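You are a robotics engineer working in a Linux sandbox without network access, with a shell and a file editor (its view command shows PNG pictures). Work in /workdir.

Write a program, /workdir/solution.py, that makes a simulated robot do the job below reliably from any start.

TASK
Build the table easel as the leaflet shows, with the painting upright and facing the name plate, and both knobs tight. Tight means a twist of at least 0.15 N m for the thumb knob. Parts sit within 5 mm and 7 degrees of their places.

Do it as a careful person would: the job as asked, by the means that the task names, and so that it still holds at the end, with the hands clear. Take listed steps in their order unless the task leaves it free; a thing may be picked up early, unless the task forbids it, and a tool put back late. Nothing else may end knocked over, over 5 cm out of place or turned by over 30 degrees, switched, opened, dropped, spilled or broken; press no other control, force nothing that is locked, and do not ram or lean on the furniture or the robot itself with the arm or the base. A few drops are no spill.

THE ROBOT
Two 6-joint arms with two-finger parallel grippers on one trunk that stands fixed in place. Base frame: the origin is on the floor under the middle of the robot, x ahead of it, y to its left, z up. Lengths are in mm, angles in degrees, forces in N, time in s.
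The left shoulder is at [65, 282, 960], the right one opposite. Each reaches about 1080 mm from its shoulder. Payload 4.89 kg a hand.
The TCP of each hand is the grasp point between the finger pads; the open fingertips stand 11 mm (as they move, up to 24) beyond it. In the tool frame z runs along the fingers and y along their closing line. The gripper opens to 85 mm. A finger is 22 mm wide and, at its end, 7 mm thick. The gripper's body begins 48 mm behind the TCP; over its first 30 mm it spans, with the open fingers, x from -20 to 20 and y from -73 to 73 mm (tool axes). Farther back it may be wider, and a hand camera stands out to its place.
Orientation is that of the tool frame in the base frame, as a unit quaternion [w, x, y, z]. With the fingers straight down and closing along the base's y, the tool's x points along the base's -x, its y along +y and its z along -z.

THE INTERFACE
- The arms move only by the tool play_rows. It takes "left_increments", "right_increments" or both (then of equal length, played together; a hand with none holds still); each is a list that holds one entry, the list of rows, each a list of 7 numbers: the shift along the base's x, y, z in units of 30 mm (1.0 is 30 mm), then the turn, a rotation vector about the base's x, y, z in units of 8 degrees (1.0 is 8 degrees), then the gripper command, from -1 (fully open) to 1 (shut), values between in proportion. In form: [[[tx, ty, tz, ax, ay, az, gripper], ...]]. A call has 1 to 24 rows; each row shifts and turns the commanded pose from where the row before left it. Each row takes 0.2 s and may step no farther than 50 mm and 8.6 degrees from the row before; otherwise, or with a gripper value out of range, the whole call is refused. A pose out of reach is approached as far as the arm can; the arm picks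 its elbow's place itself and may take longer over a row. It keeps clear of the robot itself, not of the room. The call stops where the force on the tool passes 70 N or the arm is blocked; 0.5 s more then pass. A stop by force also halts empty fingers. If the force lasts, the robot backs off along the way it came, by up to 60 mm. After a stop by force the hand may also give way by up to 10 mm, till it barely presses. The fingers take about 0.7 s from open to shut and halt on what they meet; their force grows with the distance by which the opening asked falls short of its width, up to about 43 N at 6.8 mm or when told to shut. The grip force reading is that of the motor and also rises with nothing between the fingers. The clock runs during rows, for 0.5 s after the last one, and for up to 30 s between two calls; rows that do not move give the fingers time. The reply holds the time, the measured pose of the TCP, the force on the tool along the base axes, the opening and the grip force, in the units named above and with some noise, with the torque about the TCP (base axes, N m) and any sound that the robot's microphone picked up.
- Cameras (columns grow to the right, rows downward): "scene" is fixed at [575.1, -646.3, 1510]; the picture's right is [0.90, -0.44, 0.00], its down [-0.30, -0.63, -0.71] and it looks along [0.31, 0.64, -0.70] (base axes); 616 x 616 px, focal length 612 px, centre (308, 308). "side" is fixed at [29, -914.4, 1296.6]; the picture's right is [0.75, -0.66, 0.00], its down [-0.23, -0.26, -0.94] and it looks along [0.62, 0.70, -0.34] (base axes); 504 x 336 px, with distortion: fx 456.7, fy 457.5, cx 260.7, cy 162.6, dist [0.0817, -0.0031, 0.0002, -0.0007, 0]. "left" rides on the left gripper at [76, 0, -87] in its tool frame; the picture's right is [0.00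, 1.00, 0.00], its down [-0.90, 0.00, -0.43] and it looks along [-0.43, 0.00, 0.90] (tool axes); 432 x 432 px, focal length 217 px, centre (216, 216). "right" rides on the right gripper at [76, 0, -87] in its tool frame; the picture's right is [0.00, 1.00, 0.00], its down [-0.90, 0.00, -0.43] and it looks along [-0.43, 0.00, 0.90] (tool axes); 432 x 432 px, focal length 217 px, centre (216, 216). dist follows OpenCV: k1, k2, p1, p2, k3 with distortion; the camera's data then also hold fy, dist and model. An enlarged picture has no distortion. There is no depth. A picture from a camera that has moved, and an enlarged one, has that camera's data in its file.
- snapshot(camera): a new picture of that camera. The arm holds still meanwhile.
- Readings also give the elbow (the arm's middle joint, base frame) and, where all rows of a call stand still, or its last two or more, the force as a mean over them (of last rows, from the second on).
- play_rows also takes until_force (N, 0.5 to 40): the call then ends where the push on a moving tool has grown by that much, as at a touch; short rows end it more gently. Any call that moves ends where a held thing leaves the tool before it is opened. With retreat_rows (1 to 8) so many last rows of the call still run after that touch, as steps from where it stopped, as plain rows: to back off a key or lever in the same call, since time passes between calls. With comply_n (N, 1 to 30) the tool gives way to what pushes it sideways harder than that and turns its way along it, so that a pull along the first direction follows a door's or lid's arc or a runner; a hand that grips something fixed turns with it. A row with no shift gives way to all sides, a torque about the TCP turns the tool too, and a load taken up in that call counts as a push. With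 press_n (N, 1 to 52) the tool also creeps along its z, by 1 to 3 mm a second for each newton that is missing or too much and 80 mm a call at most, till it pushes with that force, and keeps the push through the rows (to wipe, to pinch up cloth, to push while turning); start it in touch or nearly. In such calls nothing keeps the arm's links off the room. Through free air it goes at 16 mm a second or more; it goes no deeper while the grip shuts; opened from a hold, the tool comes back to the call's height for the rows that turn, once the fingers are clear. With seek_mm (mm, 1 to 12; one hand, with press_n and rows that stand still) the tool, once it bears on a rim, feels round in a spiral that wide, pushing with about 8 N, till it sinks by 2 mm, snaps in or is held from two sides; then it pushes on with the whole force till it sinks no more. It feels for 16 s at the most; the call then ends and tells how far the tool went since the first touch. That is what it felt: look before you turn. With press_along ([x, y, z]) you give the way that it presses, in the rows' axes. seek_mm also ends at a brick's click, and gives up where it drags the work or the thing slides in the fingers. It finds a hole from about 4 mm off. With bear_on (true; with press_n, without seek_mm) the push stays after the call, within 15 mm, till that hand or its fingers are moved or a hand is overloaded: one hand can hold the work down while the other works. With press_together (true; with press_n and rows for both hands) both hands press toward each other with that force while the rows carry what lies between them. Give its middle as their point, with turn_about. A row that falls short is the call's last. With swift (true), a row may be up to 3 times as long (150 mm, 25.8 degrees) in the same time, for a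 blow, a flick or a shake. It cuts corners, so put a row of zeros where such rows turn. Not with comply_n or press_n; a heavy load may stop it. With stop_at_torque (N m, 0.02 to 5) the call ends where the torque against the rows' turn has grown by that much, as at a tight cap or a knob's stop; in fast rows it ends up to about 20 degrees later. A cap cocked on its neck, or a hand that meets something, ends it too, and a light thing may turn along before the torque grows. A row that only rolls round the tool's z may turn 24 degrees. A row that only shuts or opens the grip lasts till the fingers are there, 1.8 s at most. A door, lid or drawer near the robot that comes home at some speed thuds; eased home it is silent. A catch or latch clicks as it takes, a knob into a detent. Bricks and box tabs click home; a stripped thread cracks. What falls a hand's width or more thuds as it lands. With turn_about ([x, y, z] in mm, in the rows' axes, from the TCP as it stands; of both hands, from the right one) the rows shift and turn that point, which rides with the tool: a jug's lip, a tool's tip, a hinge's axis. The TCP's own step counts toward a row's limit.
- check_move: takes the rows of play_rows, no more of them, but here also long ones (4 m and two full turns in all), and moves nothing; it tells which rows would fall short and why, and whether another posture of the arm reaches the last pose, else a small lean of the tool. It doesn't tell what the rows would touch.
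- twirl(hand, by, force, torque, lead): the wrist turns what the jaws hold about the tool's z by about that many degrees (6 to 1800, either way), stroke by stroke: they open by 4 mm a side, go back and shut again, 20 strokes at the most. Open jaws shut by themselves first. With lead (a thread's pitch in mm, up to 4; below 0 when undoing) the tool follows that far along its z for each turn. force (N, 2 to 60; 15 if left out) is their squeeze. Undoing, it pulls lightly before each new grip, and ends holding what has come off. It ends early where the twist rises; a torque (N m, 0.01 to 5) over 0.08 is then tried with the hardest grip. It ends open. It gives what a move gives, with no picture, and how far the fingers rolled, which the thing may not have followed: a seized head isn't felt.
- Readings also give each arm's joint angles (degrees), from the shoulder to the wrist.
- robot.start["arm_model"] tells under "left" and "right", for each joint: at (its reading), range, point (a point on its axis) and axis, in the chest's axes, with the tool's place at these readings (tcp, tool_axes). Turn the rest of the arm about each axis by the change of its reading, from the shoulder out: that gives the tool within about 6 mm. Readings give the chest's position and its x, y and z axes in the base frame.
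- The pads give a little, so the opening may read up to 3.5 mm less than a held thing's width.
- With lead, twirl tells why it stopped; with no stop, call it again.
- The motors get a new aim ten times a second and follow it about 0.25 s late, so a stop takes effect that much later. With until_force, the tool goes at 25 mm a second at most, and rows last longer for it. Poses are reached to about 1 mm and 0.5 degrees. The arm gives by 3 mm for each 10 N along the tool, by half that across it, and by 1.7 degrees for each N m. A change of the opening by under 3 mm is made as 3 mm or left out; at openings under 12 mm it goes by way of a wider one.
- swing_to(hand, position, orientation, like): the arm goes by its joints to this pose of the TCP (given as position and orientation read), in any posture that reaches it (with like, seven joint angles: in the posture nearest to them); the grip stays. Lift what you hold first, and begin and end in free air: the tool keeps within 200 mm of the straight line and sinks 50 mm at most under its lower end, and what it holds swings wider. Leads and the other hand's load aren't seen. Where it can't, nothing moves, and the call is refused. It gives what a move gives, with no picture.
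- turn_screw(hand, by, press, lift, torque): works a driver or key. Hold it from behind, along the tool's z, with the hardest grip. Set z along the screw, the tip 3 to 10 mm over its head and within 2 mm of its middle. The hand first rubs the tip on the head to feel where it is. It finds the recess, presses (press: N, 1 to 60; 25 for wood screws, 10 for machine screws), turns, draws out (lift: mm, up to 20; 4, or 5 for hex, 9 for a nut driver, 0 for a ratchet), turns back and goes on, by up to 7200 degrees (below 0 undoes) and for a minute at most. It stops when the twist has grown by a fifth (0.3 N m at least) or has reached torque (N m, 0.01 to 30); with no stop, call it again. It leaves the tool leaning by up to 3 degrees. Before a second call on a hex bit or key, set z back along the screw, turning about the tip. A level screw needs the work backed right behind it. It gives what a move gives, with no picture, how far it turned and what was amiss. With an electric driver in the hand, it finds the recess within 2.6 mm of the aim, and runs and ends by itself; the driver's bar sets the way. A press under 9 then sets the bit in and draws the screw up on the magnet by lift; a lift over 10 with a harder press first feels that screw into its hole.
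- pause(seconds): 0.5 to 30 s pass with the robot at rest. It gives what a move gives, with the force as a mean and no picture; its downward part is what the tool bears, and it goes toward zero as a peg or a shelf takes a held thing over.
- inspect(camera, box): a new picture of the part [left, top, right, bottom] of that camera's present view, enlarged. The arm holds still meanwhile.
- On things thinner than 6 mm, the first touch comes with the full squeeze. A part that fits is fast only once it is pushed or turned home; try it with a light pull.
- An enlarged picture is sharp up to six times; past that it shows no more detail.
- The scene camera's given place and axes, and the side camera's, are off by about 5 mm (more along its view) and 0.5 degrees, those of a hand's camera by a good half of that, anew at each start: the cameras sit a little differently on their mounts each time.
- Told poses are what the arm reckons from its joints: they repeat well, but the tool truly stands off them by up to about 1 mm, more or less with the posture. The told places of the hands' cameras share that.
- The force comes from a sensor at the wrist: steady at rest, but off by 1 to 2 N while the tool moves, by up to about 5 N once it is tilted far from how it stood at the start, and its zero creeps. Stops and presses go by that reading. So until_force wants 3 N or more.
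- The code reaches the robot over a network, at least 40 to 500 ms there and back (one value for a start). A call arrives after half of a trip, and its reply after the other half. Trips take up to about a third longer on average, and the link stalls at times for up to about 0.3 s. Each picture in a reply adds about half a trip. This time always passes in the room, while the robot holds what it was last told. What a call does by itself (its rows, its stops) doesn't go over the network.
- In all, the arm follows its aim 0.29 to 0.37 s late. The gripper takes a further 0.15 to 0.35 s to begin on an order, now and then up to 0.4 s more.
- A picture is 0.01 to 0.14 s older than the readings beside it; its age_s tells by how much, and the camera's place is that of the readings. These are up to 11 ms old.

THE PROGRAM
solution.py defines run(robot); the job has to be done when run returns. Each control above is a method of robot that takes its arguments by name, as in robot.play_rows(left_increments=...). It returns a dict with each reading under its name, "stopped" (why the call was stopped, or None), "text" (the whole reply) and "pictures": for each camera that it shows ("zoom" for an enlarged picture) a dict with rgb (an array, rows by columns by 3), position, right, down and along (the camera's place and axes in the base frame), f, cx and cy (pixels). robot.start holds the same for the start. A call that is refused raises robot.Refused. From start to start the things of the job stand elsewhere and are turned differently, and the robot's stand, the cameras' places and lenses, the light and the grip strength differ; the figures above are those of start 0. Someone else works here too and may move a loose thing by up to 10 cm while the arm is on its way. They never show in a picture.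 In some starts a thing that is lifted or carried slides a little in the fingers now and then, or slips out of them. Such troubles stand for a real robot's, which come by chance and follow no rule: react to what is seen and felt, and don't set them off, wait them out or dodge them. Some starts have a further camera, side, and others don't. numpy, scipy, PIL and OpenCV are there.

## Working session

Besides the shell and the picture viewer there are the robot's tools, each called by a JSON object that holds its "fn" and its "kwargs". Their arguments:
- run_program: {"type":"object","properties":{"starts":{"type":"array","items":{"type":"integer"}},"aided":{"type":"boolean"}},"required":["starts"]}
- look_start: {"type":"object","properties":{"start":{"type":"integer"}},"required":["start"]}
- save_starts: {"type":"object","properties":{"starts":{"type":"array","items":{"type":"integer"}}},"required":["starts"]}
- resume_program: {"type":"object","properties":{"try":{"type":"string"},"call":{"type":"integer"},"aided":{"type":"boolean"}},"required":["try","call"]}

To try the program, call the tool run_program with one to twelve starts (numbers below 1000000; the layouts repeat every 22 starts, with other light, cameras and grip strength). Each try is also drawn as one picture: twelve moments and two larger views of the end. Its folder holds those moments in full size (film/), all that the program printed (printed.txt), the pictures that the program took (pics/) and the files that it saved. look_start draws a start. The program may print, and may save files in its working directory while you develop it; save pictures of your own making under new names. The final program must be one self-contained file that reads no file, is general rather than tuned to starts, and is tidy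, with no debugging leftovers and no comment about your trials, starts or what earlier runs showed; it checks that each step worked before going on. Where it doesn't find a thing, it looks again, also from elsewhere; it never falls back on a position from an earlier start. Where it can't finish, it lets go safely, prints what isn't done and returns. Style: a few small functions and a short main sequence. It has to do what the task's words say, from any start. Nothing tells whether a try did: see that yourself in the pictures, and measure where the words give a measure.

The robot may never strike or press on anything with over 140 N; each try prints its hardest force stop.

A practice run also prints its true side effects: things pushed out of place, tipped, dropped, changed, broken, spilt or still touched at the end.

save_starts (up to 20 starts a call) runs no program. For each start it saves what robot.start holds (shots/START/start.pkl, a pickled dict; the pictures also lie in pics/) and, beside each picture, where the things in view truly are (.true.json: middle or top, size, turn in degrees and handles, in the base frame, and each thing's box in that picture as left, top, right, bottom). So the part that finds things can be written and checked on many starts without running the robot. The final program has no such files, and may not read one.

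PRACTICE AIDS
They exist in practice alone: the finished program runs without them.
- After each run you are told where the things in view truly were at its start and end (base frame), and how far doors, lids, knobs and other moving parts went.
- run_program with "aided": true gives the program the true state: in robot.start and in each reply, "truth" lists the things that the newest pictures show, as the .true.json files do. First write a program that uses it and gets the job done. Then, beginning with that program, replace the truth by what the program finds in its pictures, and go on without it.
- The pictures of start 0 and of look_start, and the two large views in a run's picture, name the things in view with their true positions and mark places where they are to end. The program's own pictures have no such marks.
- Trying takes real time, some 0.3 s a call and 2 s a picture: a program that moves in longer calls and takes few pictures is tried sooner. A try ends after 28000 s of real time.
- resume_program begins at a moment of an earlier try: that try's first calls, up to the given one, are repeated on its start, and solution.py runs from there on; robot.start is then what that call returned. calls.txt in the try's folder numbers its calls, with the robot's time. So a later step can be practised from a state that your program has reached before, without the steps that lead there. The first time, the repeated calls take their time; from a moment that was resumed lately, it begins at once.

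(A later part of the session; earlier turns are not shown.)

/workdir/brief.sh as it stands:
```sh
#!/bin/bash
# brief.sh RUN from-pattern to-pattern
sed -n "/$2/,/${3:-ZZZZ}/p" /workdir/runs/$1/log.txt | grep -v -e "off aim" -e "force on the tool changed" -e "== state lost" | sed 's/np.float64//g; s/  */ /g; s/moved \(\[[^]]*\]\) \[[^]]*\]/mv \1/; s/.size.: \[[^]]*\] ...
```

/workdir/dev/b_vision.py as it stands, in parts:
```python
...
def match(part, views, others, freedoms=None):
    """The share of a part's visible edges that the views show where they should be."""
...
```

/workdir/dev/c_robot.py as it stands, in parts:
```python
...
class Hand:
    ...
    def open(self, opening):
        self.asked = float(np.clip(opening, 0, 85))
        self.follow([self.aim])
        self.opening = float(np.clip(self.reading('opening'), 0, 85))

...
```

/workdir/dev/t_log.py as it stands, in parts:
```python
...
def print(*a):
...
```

```bash
cd /workdir; ./brief.sh 026_start124 "== state" | tail -120
```

```text
 fit#23 [92] t=159 locate collar q=0.93 mv [-1.72 0.37 0.28] err [-0.53 -0.09 1. ] yaw 89.9/180.0 z[740.0, 760.0]
 fit#24 [94] t=161 take collar q=0.99 mv [ 0.02 0.01 -0.05] err [-0.52 -0.08 0.95] yaw 89.9/180.0 z[740.0, 760.0]
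 fit#25 [100] t=170 sight_bearer post q=0.80 mv [-0.94 -0.14 0.19] err [-0.52 -0.32 0.19] yaw -91.3/-91.0 z[746.0, 932.0]
 fit#26 [101] t=170 check_hold collar q=0.77 mv [-0.05 -0.03 0.02] err [-0.46 -0.15 0.83] yaw 89.1/179.0 z[953.0, 973.0]
  pecks 0.9
 fit#27 [107] t=184 check_hold collar q=0.79 mv [ 0.03 0.09 -0.01] err [-0.6 0.25 0.41] yaw 88.6/179.0 z[770.0, 790.0]
 shortfall 0.5
 fit#28 [111] t=190 locate collar q=0.91 mv [ 0.75 -0.13 0.45] err [-0.1 0.46 0.45] yaw 88.8/179.0 z[770.0, 790.0]
== state collar 2 call 111 t 190.5
== state reloc28 call 111 t 190.5
 relocate ledge tilt 0 -> (0, array([925., -75., 740.])) cpu 0
 pick ledge left lean 45 w 42 cost 16.1 at [977.44 -21.79 740.39] 97
 fit#29 [113] t=196 locate ledge q=0.95 mv [-0.25 0.23 -0.52] err [ 1.18 0.47 -0.13] yaw 96.9/97.0 z[740.0, 758.0]
 fit#30 [115] t=198 take ledge q=0.98 mv [ 0.08 -0.2 0.11] err [ 1.26 0.27 -0.02] yaw 96.9/97.0 z[740.0, 758.0]
 fit#31 [121] t=206 check_hold ledge q=0.96 mv [-0.63 0.9 0.08] err [1.34 0.65 0.28] yaw 89.5/89.0 z[770.0, 789.0]
 pick ledge right lean 15 w 42 cost 2.5 at [925. -75. 740.] 90
 fit#32 [128] t=222 locate ledge q=1.00 mv [ 1.18 -1.48 0.08] err [ 0.18 -1.44 0.08] yaw 89.9/90.0 z[740.0, 758.0]
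 fit#33 [130] t=224 take ledge q=0.99 mv [-0.24 -0.02 -0.13] err [-0.06 -1.44 -0.05] yaw 89.9/90.0 z[740.0, 758.0]
 fit#34 [137] t=239 sight_bearer post q=0.89 mv [-0.96 -0.32 0.57] err [-1.67 -0.81 0.57] yaw -91.6/-91.0 z[746.0, 932.0]
 fit#35 [139] t=241 sight_bearer post q=0.91 mv [-1.67 -0.75 0.53] err [-1.69 -0.85 0.53] yaw -91.5/-91.0 z[746.0, 932.0]
 fit#36 [140] t=241 check_hold ledge q=1.00 mv [ 0.03 -0.02 0.01] err [-1.63 -1.17 -0.44] yaw -91.2/-91.0 z[953.0, 972.0]
  pecks 112.2
 fit#37 [145] t=249 check_hold ledge q=0.99 mv [ 0.01 0. -0.01] err [-1.39 -0.83 0.17] yaw -90.7/-91.0 z[892.0, 933.0]
 shortfall 124.7
  pecks 121.1
 fit#38 [149] t=254 check_hold ledge q=0.95 mv [0.01 0.04 0. ] err [-1.51 -0.25 0.29] yaw -90.8/-91.0 z[896.0, 940.0]
 shortfall 132.2
  pecks 69.2
 fit#39 [153] t=263 check_hold ledge q=0.52 mv [-0.21 0.13 -0.3 ] err [-2.2 5.61 3.27] yaw -90.8/-91.0 z[808.0, 943.0]
 shortfall 99.1
 fit#40 [156] t=266 check_hold ledge q=0.52 mv [0.07 0.02 0.22] err [-1.88 4.26 6.23] yaw -90.7/-90.0 z[800.0, 944.0]
 shortfall 93.9
 fit#41 [159] t=270 check_hold ledge q=0.55 mv [0.08 0.07 0.15] err [-1.87 3.85 3.27] yaw -90.9/-90.0 z[812.0, 943.0]
 shortfall 88.7
 fit#42 [162] t=273 check_hold ledge q=0.54 mv [ 0.04 -0.09 -0.44] err [-1.81 4.6 2.08] yaw -91.2/-90.0 z[812.0, 944.0]
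 shortfall 83.2
 fit#43 [167] t=280 locate ledge q=0.33 mv [-4.56 1.7 0.02] err [ -2.8 -13.12 -72.98] yaw -91.3/-91.0 z[798.0, 946.0]
 fit#44 [169] t=281 locate ledge q=0.37 mv [-3.56 1.37 0.02] err [ -1.8 -13.45 -72.98] yaw -89.2/-91.0 z[798.0, 946.0]
Trying again: the ledge is not in its seat.
 TILTED {'name': 'collar', 'centre': [786.0, -107.0, 784.0], 'yaw': 150.0, 'tilt': 90, 'foot_top_z': [770.0, 798.0]}
 TILTED {'name': 'easel post', 'centre': [787.0, -62.0, 781.0], 'yaw': 90.0, 'tilt': 93, 'foot_top_z': [769.0, 794.0]}
 TILTED {'name': 'easel ledge', 'centre': [784.0, -26.0, 872.0], 'yaw': -91.0, 'tilt': 37, 'foot_top_z': [798.0, 946.0]}
 stock [((89.7), 'post 1'), ((74.5), 'ledge'), ((22.9), 'collar 1'), ((1.8), 'panel block')] 16 table [ 577.5 -655. 1011.51 592.5 ]
 find#46 [199] ledge at [786. -41.] -> None true ([784.0, -26.0, 872.0], 37, 798.0) cpu 57
 find#47 [209] ledge at [ 786. -241.] -> None true ([784.0, -26.0, 872.0], 37, 798.0) cpu 54
 find#48 [218] ledge at [786. 159.] -> None true ([784.0, -26.0, 872.0], 37, 798.0) cpu 54
 find#49 [227] ledge at [648. -41.] -> None true ([784.0, -26.0, 872.0], 37, 798.0) cpu 54
 find#50 [237] ledge at [982. -41.] -> tilt 70 q 0.71 err [ 195. 88.2 -107.6] true ([784.0, -26.0, 872.0], 37, 798.0) cpu 24
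 find#51 [248] ledge at [981. 61.] -> None true ([784.0, -26.0, 872.0], 37, 798.0) cpu 79
 find#52 [257] ledge at [ 648. -241.] -> None true ([784.0, -26.0, 872.0], 37, 798.0) cpu 71
 find#53 [267] ledge at [648. 159.] -> None true ([784.0, -26.0, 872.0], 37, 798.0) cpu 69
 find#54 [275] ledge at [ 982. -241.] -> tilt 120 q 0.66 err [ 184.9 -138.2 -89.1] true ([784.0, -26.0, 872.0], 37, 798.0) cpu 43
 find#55 [285] ledge at [ 968. -163.] -> None true ([784.0, -26.0, 872.0], 37, 798.0) cpu 70
 find#56 [295] ledge at [982. 159.] -> tilt 70 q 0.42 err [ 193.1 61.8 -107.6] true ([784.0, -26.0, 872.0], 37, 798.0) cpu 24
 find#57 [306] ledge at [979. 35.] -> tilt 68 q 0.36 err [ 194.3 57.5 -106.7] true ([784.0, -26.0, 872.0], 37, 798.0) cpu 26
== state reloc57 call 306 t 884.1
 relocate ledge tilt 68 -> (90, array([909., 10., 850.])) cpu 1
 pick ledge left lean 48 w 18 cost 13.4 at [969.95 31.46 761.9 ] -89
 fit#58 [308] t=915 locate ledge q=0.74 mv [0.52 0.11 0.04] err [ 194.79 57.57 -106.62] yaw -89.5/-91.0 z[798.0, 946.0]
 fit#59 [310] t=917 take ledge q=0.62 mv [-1.49 -0.16 0.05] err [ 193.3 57.44 -106.57] yaw -89.3/-91.0 z[798.0, 946.0]
Trying again: the fingers missed the ledge.
 TILTED {'name': 'collar', 'centre': [786.0, -107.0, 784.0], 'yaw': 150.0, 'tilt': 90, 'foot_top_z': [770.0, 798.0]}
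 TILTED {'name': 'easel post', 'centre': [787.0, -62.0, 781.0], 'yaw': 90.0, 'tilt': 93, 'foot_top_z': [769.0, 794.0]}
 TILTED {'name': 'easel ledge', 'centre': [784.0, -26.0, 872.0], 'yaw': -91.0, 'tilt': 37, 'foot_top_z': [798.0, 946.0]}
 stock [((228.1), 'ledge'), ((90.0), 'post 1'), ((23.0), 'collar 1'), ((2.0), 'panel block')] 16 table [ 577.5 -655. 1011.51 592.5 ]
 find#61 [344] ledge at [977. 31.] -> tilt 64 q 0.65 err [ 197.7 59. -112.1] true ([784.0, -26.0, 872.0], 37, 798.0) cpu 26
 find#62 [355] ledge at [983. 34.] -> tilt 58 q 0.70 err [ 194.1 62. -111.5] true ([784.0, -26.0, 872.0], 37, 798.0) cpu 23
== state reloc62 call 355 t 1042.3
 relocate ledge tilt 58 -> (90, array([909., 10., 850.])) cpu 2
 pick ledge left lean 53 w 18 cost 14.1 at [970.46 35.94 755.74] 90
 fit#63 [357] t=1072 locate ledge q=0.62 mv [-1.96 -2.24 0.01] err [ 192.16 59.72 -111.53] yaw 89.9/-91.0 z[798.0, 946.0]
 fit#64 [359] t=1074 take ledge q=0.66 mv [2.59 0.01 0.01] err [ 194.75 59.72 -111.52] yaw 89.9/-91.0 z[798.0, 946.0]
Trying again: the fingers missed the ledge.
 TILTED {'name': 'collar', 'centre': [786.0, -107.0, 784.0], 'yaw': 150.0, 'tilt': 90, 'foot_top_z': [770.0, 798.0]}
 TILTED {'name': 'easel post', 'centre': [787.0, -62.0, 781.0], 'yaw': 90.0, 'tilt': 93, 'foot_top_z': [769.0, 794.0]}
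 TILTED {'name': 'easel ledge', 'centre': [784.0, -26.0, 872.0], 'yaw': -91.0, 'tilt': 37, 'foot_top_z': [798.0, 946.0]}
 stock [((232.2), 'ledge'), ((90.1), 'post 1'), ((23.0), 'collar 1'), ((2.2), 'panel block')] 16 table [ 577.5 -655. 1011.51 592.5 ]
 find#66 [393] ledge at [979. 34.] -> None true ([784.0, -26.0, 872.0], 37, 798.0) cpu 63
 find#67 [405] ledge at [ 979. -166.] -> tilt 70 q 0.49 err [ 195.1 60.8 -105.7] true ([784.0, -26.0, 872.0], 37, 798.0) cpu 24
 find#68 [415] ledge at [980. 36.] -> tilt 71 q 0.53 err [ 193.2 63.9 -105.5] true ([784.0, -26.0, 872.0], 37, 798.0) cpu 24
== state reloc68 call 415 t 1255.7
 relocate ledge tilt 71 -> (90, array([909., 10., 850.])) cpu 2
 pick ledge left lean 46 w 18 cost 13.2 at [968.72 37.87 763.58] 91
 fit#69 [417] t=1286 locate ledge q=0.68 mv [ 5.07 -0.96 -0.15] err [ 198.3 62.91 -105.63] yaw 90.7/-91.0 z[798.0, 946.0]
 fit#70 [419] t=1288 take ledge q=0.57 mv [-3.65 0.26 -0.1 ] err [ 194.64 63.2 -105.73] yaw 90.8/-91.0 z[798.0, 946.0]
Trying again: the ledge is not where it was.
 TILTED {'name': 'collar', 'centre': [786.0, -107.0, 784.0], 'yaw': 150.0, 'tilt': 90, 'foot_top_z': [770.0, 798.0]}
 TILTED {'name': 'easel post', 'centre': [787.0, -62.0, 781.0], 'yaw': 90.0, 'tilt': 93, 'foot_top_z': [769.0, 794.0]}
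 TILTED {'name': 'easel ledge', 'centre': [784.0, -26.0, 872.0], 'yaw': -91.0, 'tilt': 37, 'foot_top_z': [798.0, 946.0]}
 stock [((233.3), 'ledge'), ((90.1), 'post 1'), ((23.2), 'collar 1'), ((3.5), 'base')] 16 table [ 577.5 -655. 1011.51 592.5 ]
 find#72 [449] ledge at [982. 37.] -> None true ([784.0, -26.0, 872.0], 37, 798.0) cpu 62
 find#73 [460] ledge at [ 982. -163.] -> tilt 113 q 0.68 err [ 238. -43.6 -112.5] true ([784.0, -26.0, 872.0], 37, 798.0) cpu 44
 find#74 [470] ledge at [1021. -69.] -> None true ([784.0, -26.0, 872.0], 37, 798.0) cpu 63
 find#75 [479] ledge at [982. 237.] -> tilt 61 q 0.69 err [ 320. 369.3 -108.8] true ([784.0, -26.0, 872.0], 37, 798.0) cpu 41
 find#76 [487] ledge at [1105. 344.] -> None true ([784.0, -26.0, 872.0], 37, 798.0) cpu 71
 find#77 [498] ledge at [782. 37.] -> None true ([784.0, -26.0, 872.0], 37, 798.0) cpu 71
 find#78 [508] ledge at [ 782. -163.] -> None true ([784.0, -26.0, 872.0], 37, 798.0) cpu 64
 find#79 [518] ledge at [782. 237.] -> tilt 52 q 0.70 err [ 204.9 60.8 -105.4] true ([784.0, -26.0, 872.0], 37, 798.0) cpu 24
 find#80 [528] ledge at [990. 36.] -> tilt 54 q 0.61 err [ 243.7 -51.5 -108.7] true ([784.0, -26.0, 872.0], 37, 798.0) cpu 21
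== state reloc80 call 528 t 1754.9
 relocate ledge tilt 54 -> slide cpu 0
Trying again: the ledge is out of reach.
 TILTED {'name': 'collar', 'centre': [786.0, -107.0, 784.0], 'yaw': 150.0, 'tilt': 90, 'foot_top_z': [770.0, 798.0]}
 TILTED {'name': 'easel post', 'centre': [787.0, -62.0, 781.0], 'yaw': 90.0, 'tilt': 93, 'foot_top_z': [769.0, 794.0]}
 TILTED {'name': 'easel ledge', 'centre': [784.0, -26.0, 872.0], 'yaw': -91.0, 'tilt': 37, 'foot_top_z': [798.0, 946.0]}
 stock [((271.8), 'ledge'), ((90.5), 'post 1'), ((23.6), 'collar 1'), ((5.7), 'base')] 16 table [ 577.5 -655. 1011.51 592.5 ]
 find#82 [556] ledge at [982. -78.] -> tilt 118 q 0.49 err [ 239. -56.1 -109.1] true ([784.0, -26.0, 872.0], 37, 798.0) cpu 23
 find#83 [567] ledge at [1022. -81.] -> None true ([784.0, -26.0, 872.0], 37, 798.0) cpu 60
 find#84 [577] ledge at [ 982. -278.] -> tilt 56 q 0.72 err [ 188. -337.7 -104.9] true ([784.0, -26.0, 872.0], 37, 798.0) cpu 40
 find#85 [585] ledge at [ 973. -365.] -> tilt 60 q 0.65 err [ 249.4 -255.1 -102.1] true ([784.0, -26.0, 872.0], 37, 798.0) cpu 20
== state reloc85 call 585 t 1976.2
 relocate ledge tilt 60 -> slide cpu 0
Trying again: the ledge is out of reach.
 TILTED {'name': 'collar', 'centre': [786.0, -107.0, 784.0], 'yaw': 150.0, 'tilt': 90, 'foot_top_z': [770.0, 798.0]}
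 TILTED {'name': 'easel post', 'centre': [787.0, -62.0, 781.0], 'yaw': 90.0, 'tilt': 93, 'foot_top_z': [769.0, 794.0]}
 TILTED {'name': 'easel ledge', 'centre': [784.0, -26.0, 872.0], 'yaw': -91.0, 'tilt': 37, 'foot_top_z': [798.0, 946.0]}
 stock [((371.1), 'ledge'), ((90.6), 'post 1'), ((24.0), 'collar 1'), ((7.5), 'collar 2')] 16 table [ 577.5 -655. 1011.51 592.5 ]
 find#87 [614] ledge at [ 982. -281.] -> tilt 66 q 0.71 err [ 196.4 -378.3 -110.5] true ([784.0, -26.0, 872.0], 37, 798.0) cpu 39
 find#88 [622] ledge at [ 982. -403.] -> tilt 69 q 0.57 err [ 196.8 -378.2 -108.9] true ([784.0, -26.0, 872.0], 37, 798.0) cpu 20
Not done: ledge, painting, bar, rail, knob 1, knob 2, crest, plate (the same step went wrong six times).
```

```bash
cd /workdir; ./brief.sh 026_start124 "stock" "== state collar 2" | head -60; grep -n -e "\[14[1-9]\]" -e "\[15[0-9]\]" runs/026_start124/log.txt | cut -c1-200; cat mont.py; python mont.py /tmp/m.png 3 500 runs/026_start124/f03[4-9]*.jpg
```

```text
 stock [((2.2), 'panel block'), ((2.1), 'plate'), ((1.8), 'painting'), ((1.5), 'ledge')] 16 table [ 577.5 -655. 1011.51 592.5 ]
 drag base [804.06 2.01 740.95] -91 -> [780. -40.] -91
 fit#2 [17] t=51 locate base q=0.94 mv [ 0.21 1.01 -0.27] err [1.35 1. 0.68] yaw -90.9/-91.0 z[740.0, 770.0]
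 fit#3 [19] t=53 take base q=0.97 mv [ 0.11 -0.35 -0.07] err [1.41 0.65 0.61] yaw -90.9/-91.0 z[740.0, 770.0]
 fit#4 [27] t=64 locate base q=0.93 mv [ 1.51 0.24 -0.13] err [ 1.55 0.24 -0.13] yaw -91.0/-91.0 z[740.0, 770.0]
== state site call 27 t 64.0
 pick post left lean 16 w 14 cost 1.5 at [888.8 198.6 746.7] -98
 fit#5 [29] t=68 locate post q=0.85 mv [ 0.6 -0.18 0.13] err [ 0.6 -0.4 0.83] yaw -97.8/-98.0 z[746.0, 932.0]
 fit#6 [31] t=70 take post q=0.89 mv [-0.72 0.22 -0. ] err [-0.1 -0.17 0.82] yaw -97.8/-98.0 z[746.0, 932.0]
 fit#7 [38] t=80 sight_bearer base q=0.88 mv [-0.66 -0.13 0.14] err [0.83 0.09 0.14] yaw -91.1/-91.0 z[740.0, 770.0]
 fit#8 [39] t=80 check_hold post q=0.89 mv [-0. 0.12 0.05] err [0.03 0.1 1.21] yaw -91.2/-91.0 z[791.0, 977.0]
  pecks 1.1
 fit#9 [44] t=87 check_hold post q=0.81 mv [-0.13 -0.08 -0.06] err [0.34 0.74 0.8 ] yaw -91.2/-91.0 z[746.0, 932.0]
 shortfall 0.8
 fit#10 [48] t=91 locate post q=0.92 mv [-0.35 -0.3 0.16] err [-0.09 -0.22 0.19] yaw -91.1/-91.0 z[746.0, 932.0]
== state post 1 call 48 t 91.2
 pick post left lean 1 w 14 cost 0.0 at [904.13 307.53 746.25] -98
 fit#11 [50] t=96 locate post q=0.87 mv [-0.13 0.13 0.21] err [0.56 0.77 0.46] yaw -97.9/-98.0 z[746.0, 932.0]
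 fit#12 [52] t=97 take post q=0.92 mv [-0.23 -0.03 0.11] err [0.46 0.76 0.58] yaw -97.9/-98.0 z[746.0, 932.0]
 fit#13 [59] t=107 sight_bearer base q=0.89 mv [-0.02 -0.59 0.38] err [ 0.84 -0.44 0.38] yaw -90.9/-91.0 z[740.0, 770.0]
 fit#14 [60] t=107 check_hold post q=0.92 mv [-0.03 -0.36 0.04] err [-0.06 0.19 1.14] yaw -91.2/-91.0 z[792.0, 978.0]
  pecks 1.2
 fit#15 [65] t=114 check_hold post q=0.91 mv [0.16 0.1 0.07] err [-0.85 -0.1 1.18] yaw -91.2/-91.0 z[746.0, 932.0]
 shortfall 1.1
 fit#16 [69] t=119 locate post q=0.91 mv [-0.39 0.2 0.12] err [-0.03 -0.34 0.24] yaw -90.9/-91.0 z[746.0, 932.0]
== state post 2 call 69 t 118.7
 pick collar left lean 35 w 28 cost 3.5 at [ 655.08 -141.97 740.81] 43
 fit#17 [71] t=123 locate collar q=0.93 mv [-0.51 1.46 0.11] err [-0.46 1.54 0.92] yaw 43.8/-136.0 z[740.0, 760.0]
 fit#18 [73] t=125 take collar q=0.99 mv [-0.13 0.21 -0.24] err [-0.6 1.75 0.68] yaw 43.7/-136.0 z[740.0, 760.0]
 fit#19 [79] t=135 sight_bearer post q=0.88 mv [-0.86 -0.4 0.57] err [-0.78 -0.41 0.57] yaw -91.4/-91.0 z[746.0, 932.0]
 fit#20 [80] t=135 check_hold collar q=0.74 mv [-0.11 -0.07 0.03] err [-0.43 0.08 0.9 ] yaw 88.6/-92.0 z[953.0, 974.0]
  pecks 0.9
 fit#21 [86] t=149 check_hold collar q=0.80 mv [-0.13 -0.02 0.06] err [0.23 0.05 0.61] yaw 88.8/-92.0 z[770.0, 790.0]
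 shortfall 0.7
 fit#22 [90] t=156 locate collar q=0.82 mv [1.09 0.84 0.4 ] err [0.17 0.32 0.4 ] yaw 88.7/-92.0 z[770.0, 790.0]
== state collar 1 call 90 t 155.9
 pick collar left lean 35 w 28 cost 3.5 at [688.26 32.53 740.72] 89
 fit#23 [92] t=159 locate collar q=0.93 mv [-1.72 0.37 0.28] err [-0.53 -0.09 1. ] yaw 89.9/180.0 z[740.0, 760.0]
 fit#24 [94] t=161 take collar q=0.99 mv [ 0.02 0.01 -0.05] err [-0.52 -0.08 0.95] yaw 89.9/180.0 z[740.0, 760.0]
 fit#25 [100] t=170 sight_bearer post q=0.80 mv [-0.94 -0.14 0.19] err [-0.52 -0.32 0.19] yaw -91.3/-91.0 z[746.0, 932.0]
 fit#26 [101] t=170 check_hold collar q=0.77 mv [-0.05 -0.03 0.02] err [-0.46 -0.15 0.83] yaw 89.1/179.0 z[953.0, 973.0]
  pecks 0.9
 fit#27 [107] t=184 check_hold collar q=0.79 mv [ 0.03 0.09 -0.01] err [-0.6 0.25 0.41] yaw 88.6/179.0 z[770.0, 790.0]
 shortfall 0.5
 fit#28 [111] t=190 locate collar q=0.91 mv [ 0.75 -0.13 0.45] err [-0.1 0.46 0.45] yaw 88.8/179.0 z[770.0, 790.0]
== state collar 2 call 111 t 190.5
 stock [((89.7), 'post 1'), ((74.5), 'ledge'), ((22.9), 'collar 1'), ((1.8), 'panel block')] 16 table [ 577.5 -655. 1011.51 592.5 ]
 find#46 [199] ledge at [786. -41.] -> None true ([784.0, -26.0, 872.0], 37, 798.0) cpu 57
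 find#47 [209] ledge at [ 786. -241.] -> None true ([784.0, -26.0, 872.0], 37, 798.0) cpu 54
 find#48 [218] ledge at [786. 159.] -> None true ([784.0, -26.0, 872.0], 37, 798.0) cpu 54
 find#49 [227] ledge at [648. -41.] -> None true ([784.0, -26.0, 872.0], 37, 798.0) cpu 54
 find#50 [237] ledge at [982. -41.] -> tilt 70 q 0.71 err [ 195. 88.2 -107.6] true ([784.0, -26.0, 872.0], 37, 798.0) cpu 24
 find#51 [248] ledge at [981. 61.] -> None true ([784.0, -26.0, 872.0], 37, 798.0) cpu 79
 find#52 [257] ledge at [ 648. -241.] -> None true ([784.0, -26.0, 872.0], 37, 798.0) cpu 71
 find#53 [267] ledge at [648. 159.] -> None true ([784.0, -26.0, 872.0], 37, 798.0) cpu 69
 find#54 [275] ledge at [ 982. -241.] -> tilt 120 q 0.66 err [ 184.9 -138.2 -89.1] true ([784.0, -26.0, 872.0], 37, 798.0) cpu 43
 find#55 [285] ledge at [ 968. -163.] -> None true ([784.0, -26.0, 872.0], 37, 798.0) cpu 70
 find#56 [295] ledge at [982. 159.] -> tilt 70 q 0.42 err [ 193.1 61.8 -107.6] true ([784.0, -26.0, 872.0], 37, 798.0) cpu 24
 find#57 [306] ledge at [979. 35.] -> tilt 68 q 0.36 err [ 194.3 57.5 -106.7] true ([784.0, -26.0, 872.0], 37, 798.0) cpu 26
== state reloc57 call 306 t 884.1
77:      [143] off aim [-0.68 -0.8  -0.2 ] [ 0.03 -0.24  0.38] rest 2 {} F [0.7, 0.0, 0.0]
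78:      [144] stop: stopped in row 12 (right hand): the force on the tool changed by as mu F [0.1, -0.1, 0.3] M [-0.03, -0.05, -0.01] op 41.9
79:      [144] off aim [ 0.55 -1.01 -0.  ] [ 0.37 -0.24  0.38] rest 0 {'until_force': 8} F [0.1, -0.1, 0.3]
81:    fit#37 [145] t=249 check_hold ledge q=0.99 moved [ 0.01  0.   -0.01] [-0.02 -0.05  0.05] err [-1.39 -0.83  0.17] yaw -90.7/-91.0 z[892.0, 933.0]
83:      [147] off aim [-0.31 -0.47 -0.38] [ 0.03 -0.24  0.44] rest 2 {} F [0.7, 1.1, -0.8]
84:      [148] stop: stopped in row 9 (right hand): the force on the tool changed by as muc F [0.2, 0.5, -0.4] M [0.06, 0.06, -0.02] op 41.9
85:      [148] off aim [-0.28 -0.17  0.  ] [ 0.03 -0.24  0.44] rest 0 {'until_force': 8} F [0.2, 0.5, -0.4]
87:    fit#38 [149] t=254 check_hold ledge q=0.95 moved [0.01 0.04 0.  ] [-0.09  0.02 -0.1 ] err [-1.51 -0.25  0.29] yaw -90.8/-91.0 z[896.0, 940.0]
89:      [152] stop: stopped in row 22 (right hand): the force on the tool changed by as mu F [0.5, 4.6, 0.6] M [-0.12, 0.02, -0.01] op 41.9
90:      [152] off aim [-0.29  1.85  0.  ] [ 0.39 -0.11  0.24] rest 0 {'until_force': 8} F [0.5, 4.6, 0.6]
92:    fit#39 [153] t=263 check_hold ledge q=0.52 moved [-0.21  0.13 -0.3 ] [-0.13 -0.01 -0.06] err [-2.2   5.61  3.27] yaw -90.8/-91.0 z[808.0, 943.0]
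94:      [154] off aim [-0.03  0.67  1.79] [ 0.54 -0.15  0.11] rest 1 {} F [1.0, 0.4, 2.2]
95:      [155] stop: stopped in row 6 (right hand): the force on the tool changed by as muc F [0.6, 5.4, 2.7] M [0.02, 0.04, -0.03] op 41.9
96:      [155] off aim [-0.06  3.06 -0.21] [ 0.12 -0.21  0.2 ] rest 0 {'until_force': 10} F [0.6, 5.4, 2.7]
97:    fit#40 [156] t=266 check_hold ledge q=0.52 moved [0.07 0.02 0.22] [ 0.14 -0.   -0.14] err [-1.88  4.26  6.23] yaw -90.7/-90.0 z[800.0, 944.0]
99:      [157] off aim [0.86 1.18 4.98] [ 1.73 -0.74  0.15] rest 1 {} F [1.0, 0.9, 10.7]
100:      [158] stop: stopped in row 4 (right hand): the force on the tool changed by as muc F [0.7, 0.9, 2.3] M [0.15, 0.09, -0.06] op 41.9
101:      [158] off aim [ 1.53  2.12 -0.08] [ 3.08 -1.12 -0.  ] rest 0 {'until_force': 10} F [0.7, 0.9, 2.3]
102:    fit#41 [159] t=270 check_hold ledge q=0.55 moved [0.08 0.07 0.15] [-0.   -0.01 -0.31] err [-1.87  3.85  3.27] yaw -90.9/-90.0 z[812.0, 943.0]
import sys
from PIL import Image, ImageDraw
out=sys.argv[1]; cols=int(sys.argv[2]); size=int(sys.argv[3]); fs=sys.argv[4:]
rows=(len(fs)+cols-1)//cols
M=Image.new('RGB',(cols*size,rows*size))
for i,f in enumerate(fs):
    im=Image.open(f).convert('RGB'); s=size/max(im.size); im=im.resize((int(im.size[0]*s),int(im.size[1]*s)),Image.LANCZOS)
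    ImageDraw.Draw(im).text((3,3),'/'.join(f.split('/')[-3:])[-40:],fill=(255,0,255))
    M.paste(im,((i%cols)*size,(i//cols)*size))
M.save(out)
```

View /tmp/m.png

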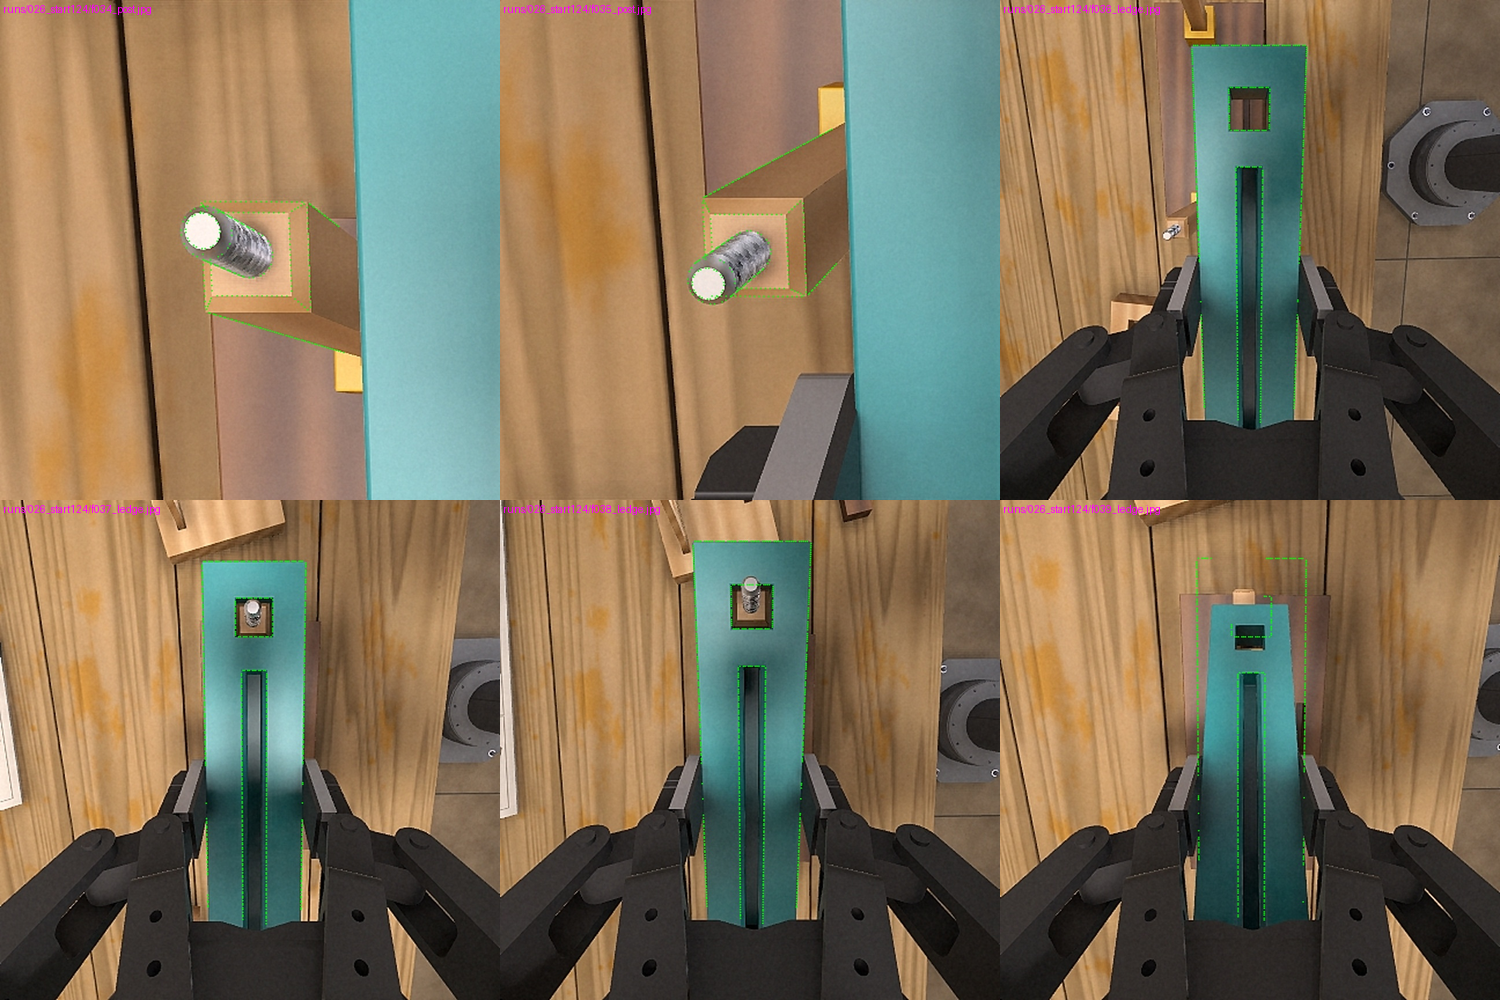

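```bash
cd /workdir; cat > /tmp/pk.py <<'E'
import re,glob,collections
st=collections.defaultdict(list)
for f in sorted(glob.glob('runs/0[12]*/log.txt')):
    run=f.split('/')[1]
    if int(run[:3])<16: continue
    cur=None
    for l in open(f):
        m=re.match(r'  pick (\w+) (\w+) lean (-?\d+)',l)
        if m: cur=[m.group(1),run,m.group(2),m.group(3),[]]; st[m.group(1)].append(cur)
        m=re.match(r'   shortfall (\S+)',l)
        if m and cur: cur[4].append(float(m.group(1)))
for k,v in st.items():
    v=[x for x in v if x[4]]
    print(k,len(v),'multi',[(x[1],x[2],x[3],x[4]) for x in v if len(x[4])>1 or x[4][0]>3])
E
python /tmp/pk.py; ls runs | head -100 | tr '\n' ' '
```

```text
ledge 22 multi [('020_start24', 'left', '0', [10.4, 10.6, 11.0, 11.1]), ('026_start124', 'right', '15', [124.7, 132.2, 99.1, 93.9, 88.7, 83.2])]
post 57 multi [('020_start26', 'left', '0', [3.7, 3.7, 3.4, 3.9]), ('020_start40', 'left', '0', [27.1, 3.7, 3.5, 3.6, 3.4]), ('021_start110', 'left', '30', [22.4, -1.7]), ('026_start120', 'left', '1', [3.6, 3.8, 3.6, 4.0])]
collar 47 multi [('020_start26', 'left', '35', [119.3, 117.4, 0.7])]
painting 16 multi [('018_start7', 'right', '15', [13.3, 3.0]), ('020_start26', 'right', '0', [12.6, 15.2, 0.3]), ('020_start38', 'right', '0', [20.9, 22.9, 20.2, 18.9, 14.0, 5.4, 9.4, 15.1, 19.7]), ('020_start69', 'right', '0', [3.3, 2.1]), ('026_start115', 'right', '0', [14.0, 12.6, 2.0])]
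bar 16 multi [('020_start26', 'left', '0', [14.4, 14.2, 13.1, 12.4]), ('020_start27', 'left', '0', [12.9, 12.9, 13.0, 13.1]), ('020_start6', 'left', '0', [12.1, 11.7, 11.8, 11.6]), ('026_start114', 'left', '0', [12.6, 12.7, 13.3, 13.1]), ('026_start116', 'left', '0', [13.2, 13.4, 13.3, 13.4]), ('026_start122', 'left', '0', [41.3, 0.6])]
rail 15 multi [('020_start40', 'right', '0', [22.7, 21.3, 1.6]), ('020_start6', 'right', '0', [23.2, 22.3, 19.0, 21.8, 0.1]), ('026_start114', 'left', '0', [21.7, 1.9])]
knob 0 multi []
crest 9 multi [('020_start40', 'left', '0', [9.7, 1.2]), ('026_start125', 'left', '1', [10.1, 1.1])]
plate 8 multi [('020_start17', 'right', '15', [9.7, -0.4]), ('020_start26', 'left', '-36', [9.0, 9.0, 9.0, 9.0, 8.9, -1.0]), ('020_start38', 'right', '22', [10.0, 10.1, 10.4, 10.3, 10.2, 10.1, -0.2]), ('020_start40', 'right', '22', [9.8, 9.6, 10.0, 9.6, 9.9, 9.8, -0.4]), ('020_start47', 'right', '22', [9.5, -0.4]), ('020_start6', 'right', '22', [10.0, 9.7, 9.7, 9.9, 10.1, 10.2, 10.0, 10.1, 10.0, 10.0, -0.1]), ('026_start125', 'right', '23', [10.2, 10.4, 10.4, 10.3, 10.1, 10.1, 10.2, 10.1, 9.9, 9.7, 10.0, 10.1, 10.2, -0.1])]
002_start0 003_start0 004_start8 005_start13 006_start22 007_start0 007_start12 007_start3 007_start4 008_start0 009_start0 010_start0 011_start0 012_start0 013_start0 014_start1 014_start2 015_start14 015_start16 015_start18 015_start19 015_start23 015_start25 015_start30 015_start34 015_start35 015_start44 015_start46 015_start48 016_start10 016_start11 016_start15 016_start17 016_start5 016_start6 016_start66 016_start67 016_start69 016_start7 016_start84 016_start9 018_start7 019_start100 019_start101 019_start102 019_start103 019_start104 019_start105 019_start106 019_start107 020_start17 020_start24 020_start26 020_start27 020_start36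 020_start38 020_start40 020_start47 020_start6 020_start67 020_start69 020_start9 021_start108 021_start109 021_start110 021_start111 021_start112 021_start113 022_start38 023_start38 024_start38 025_start38 026_start114 026_start115 026_start116 026_start117 026_start118 026_start119 026_start120 026_start121 026_start122 026_start123 026_start124 026_start125 
```

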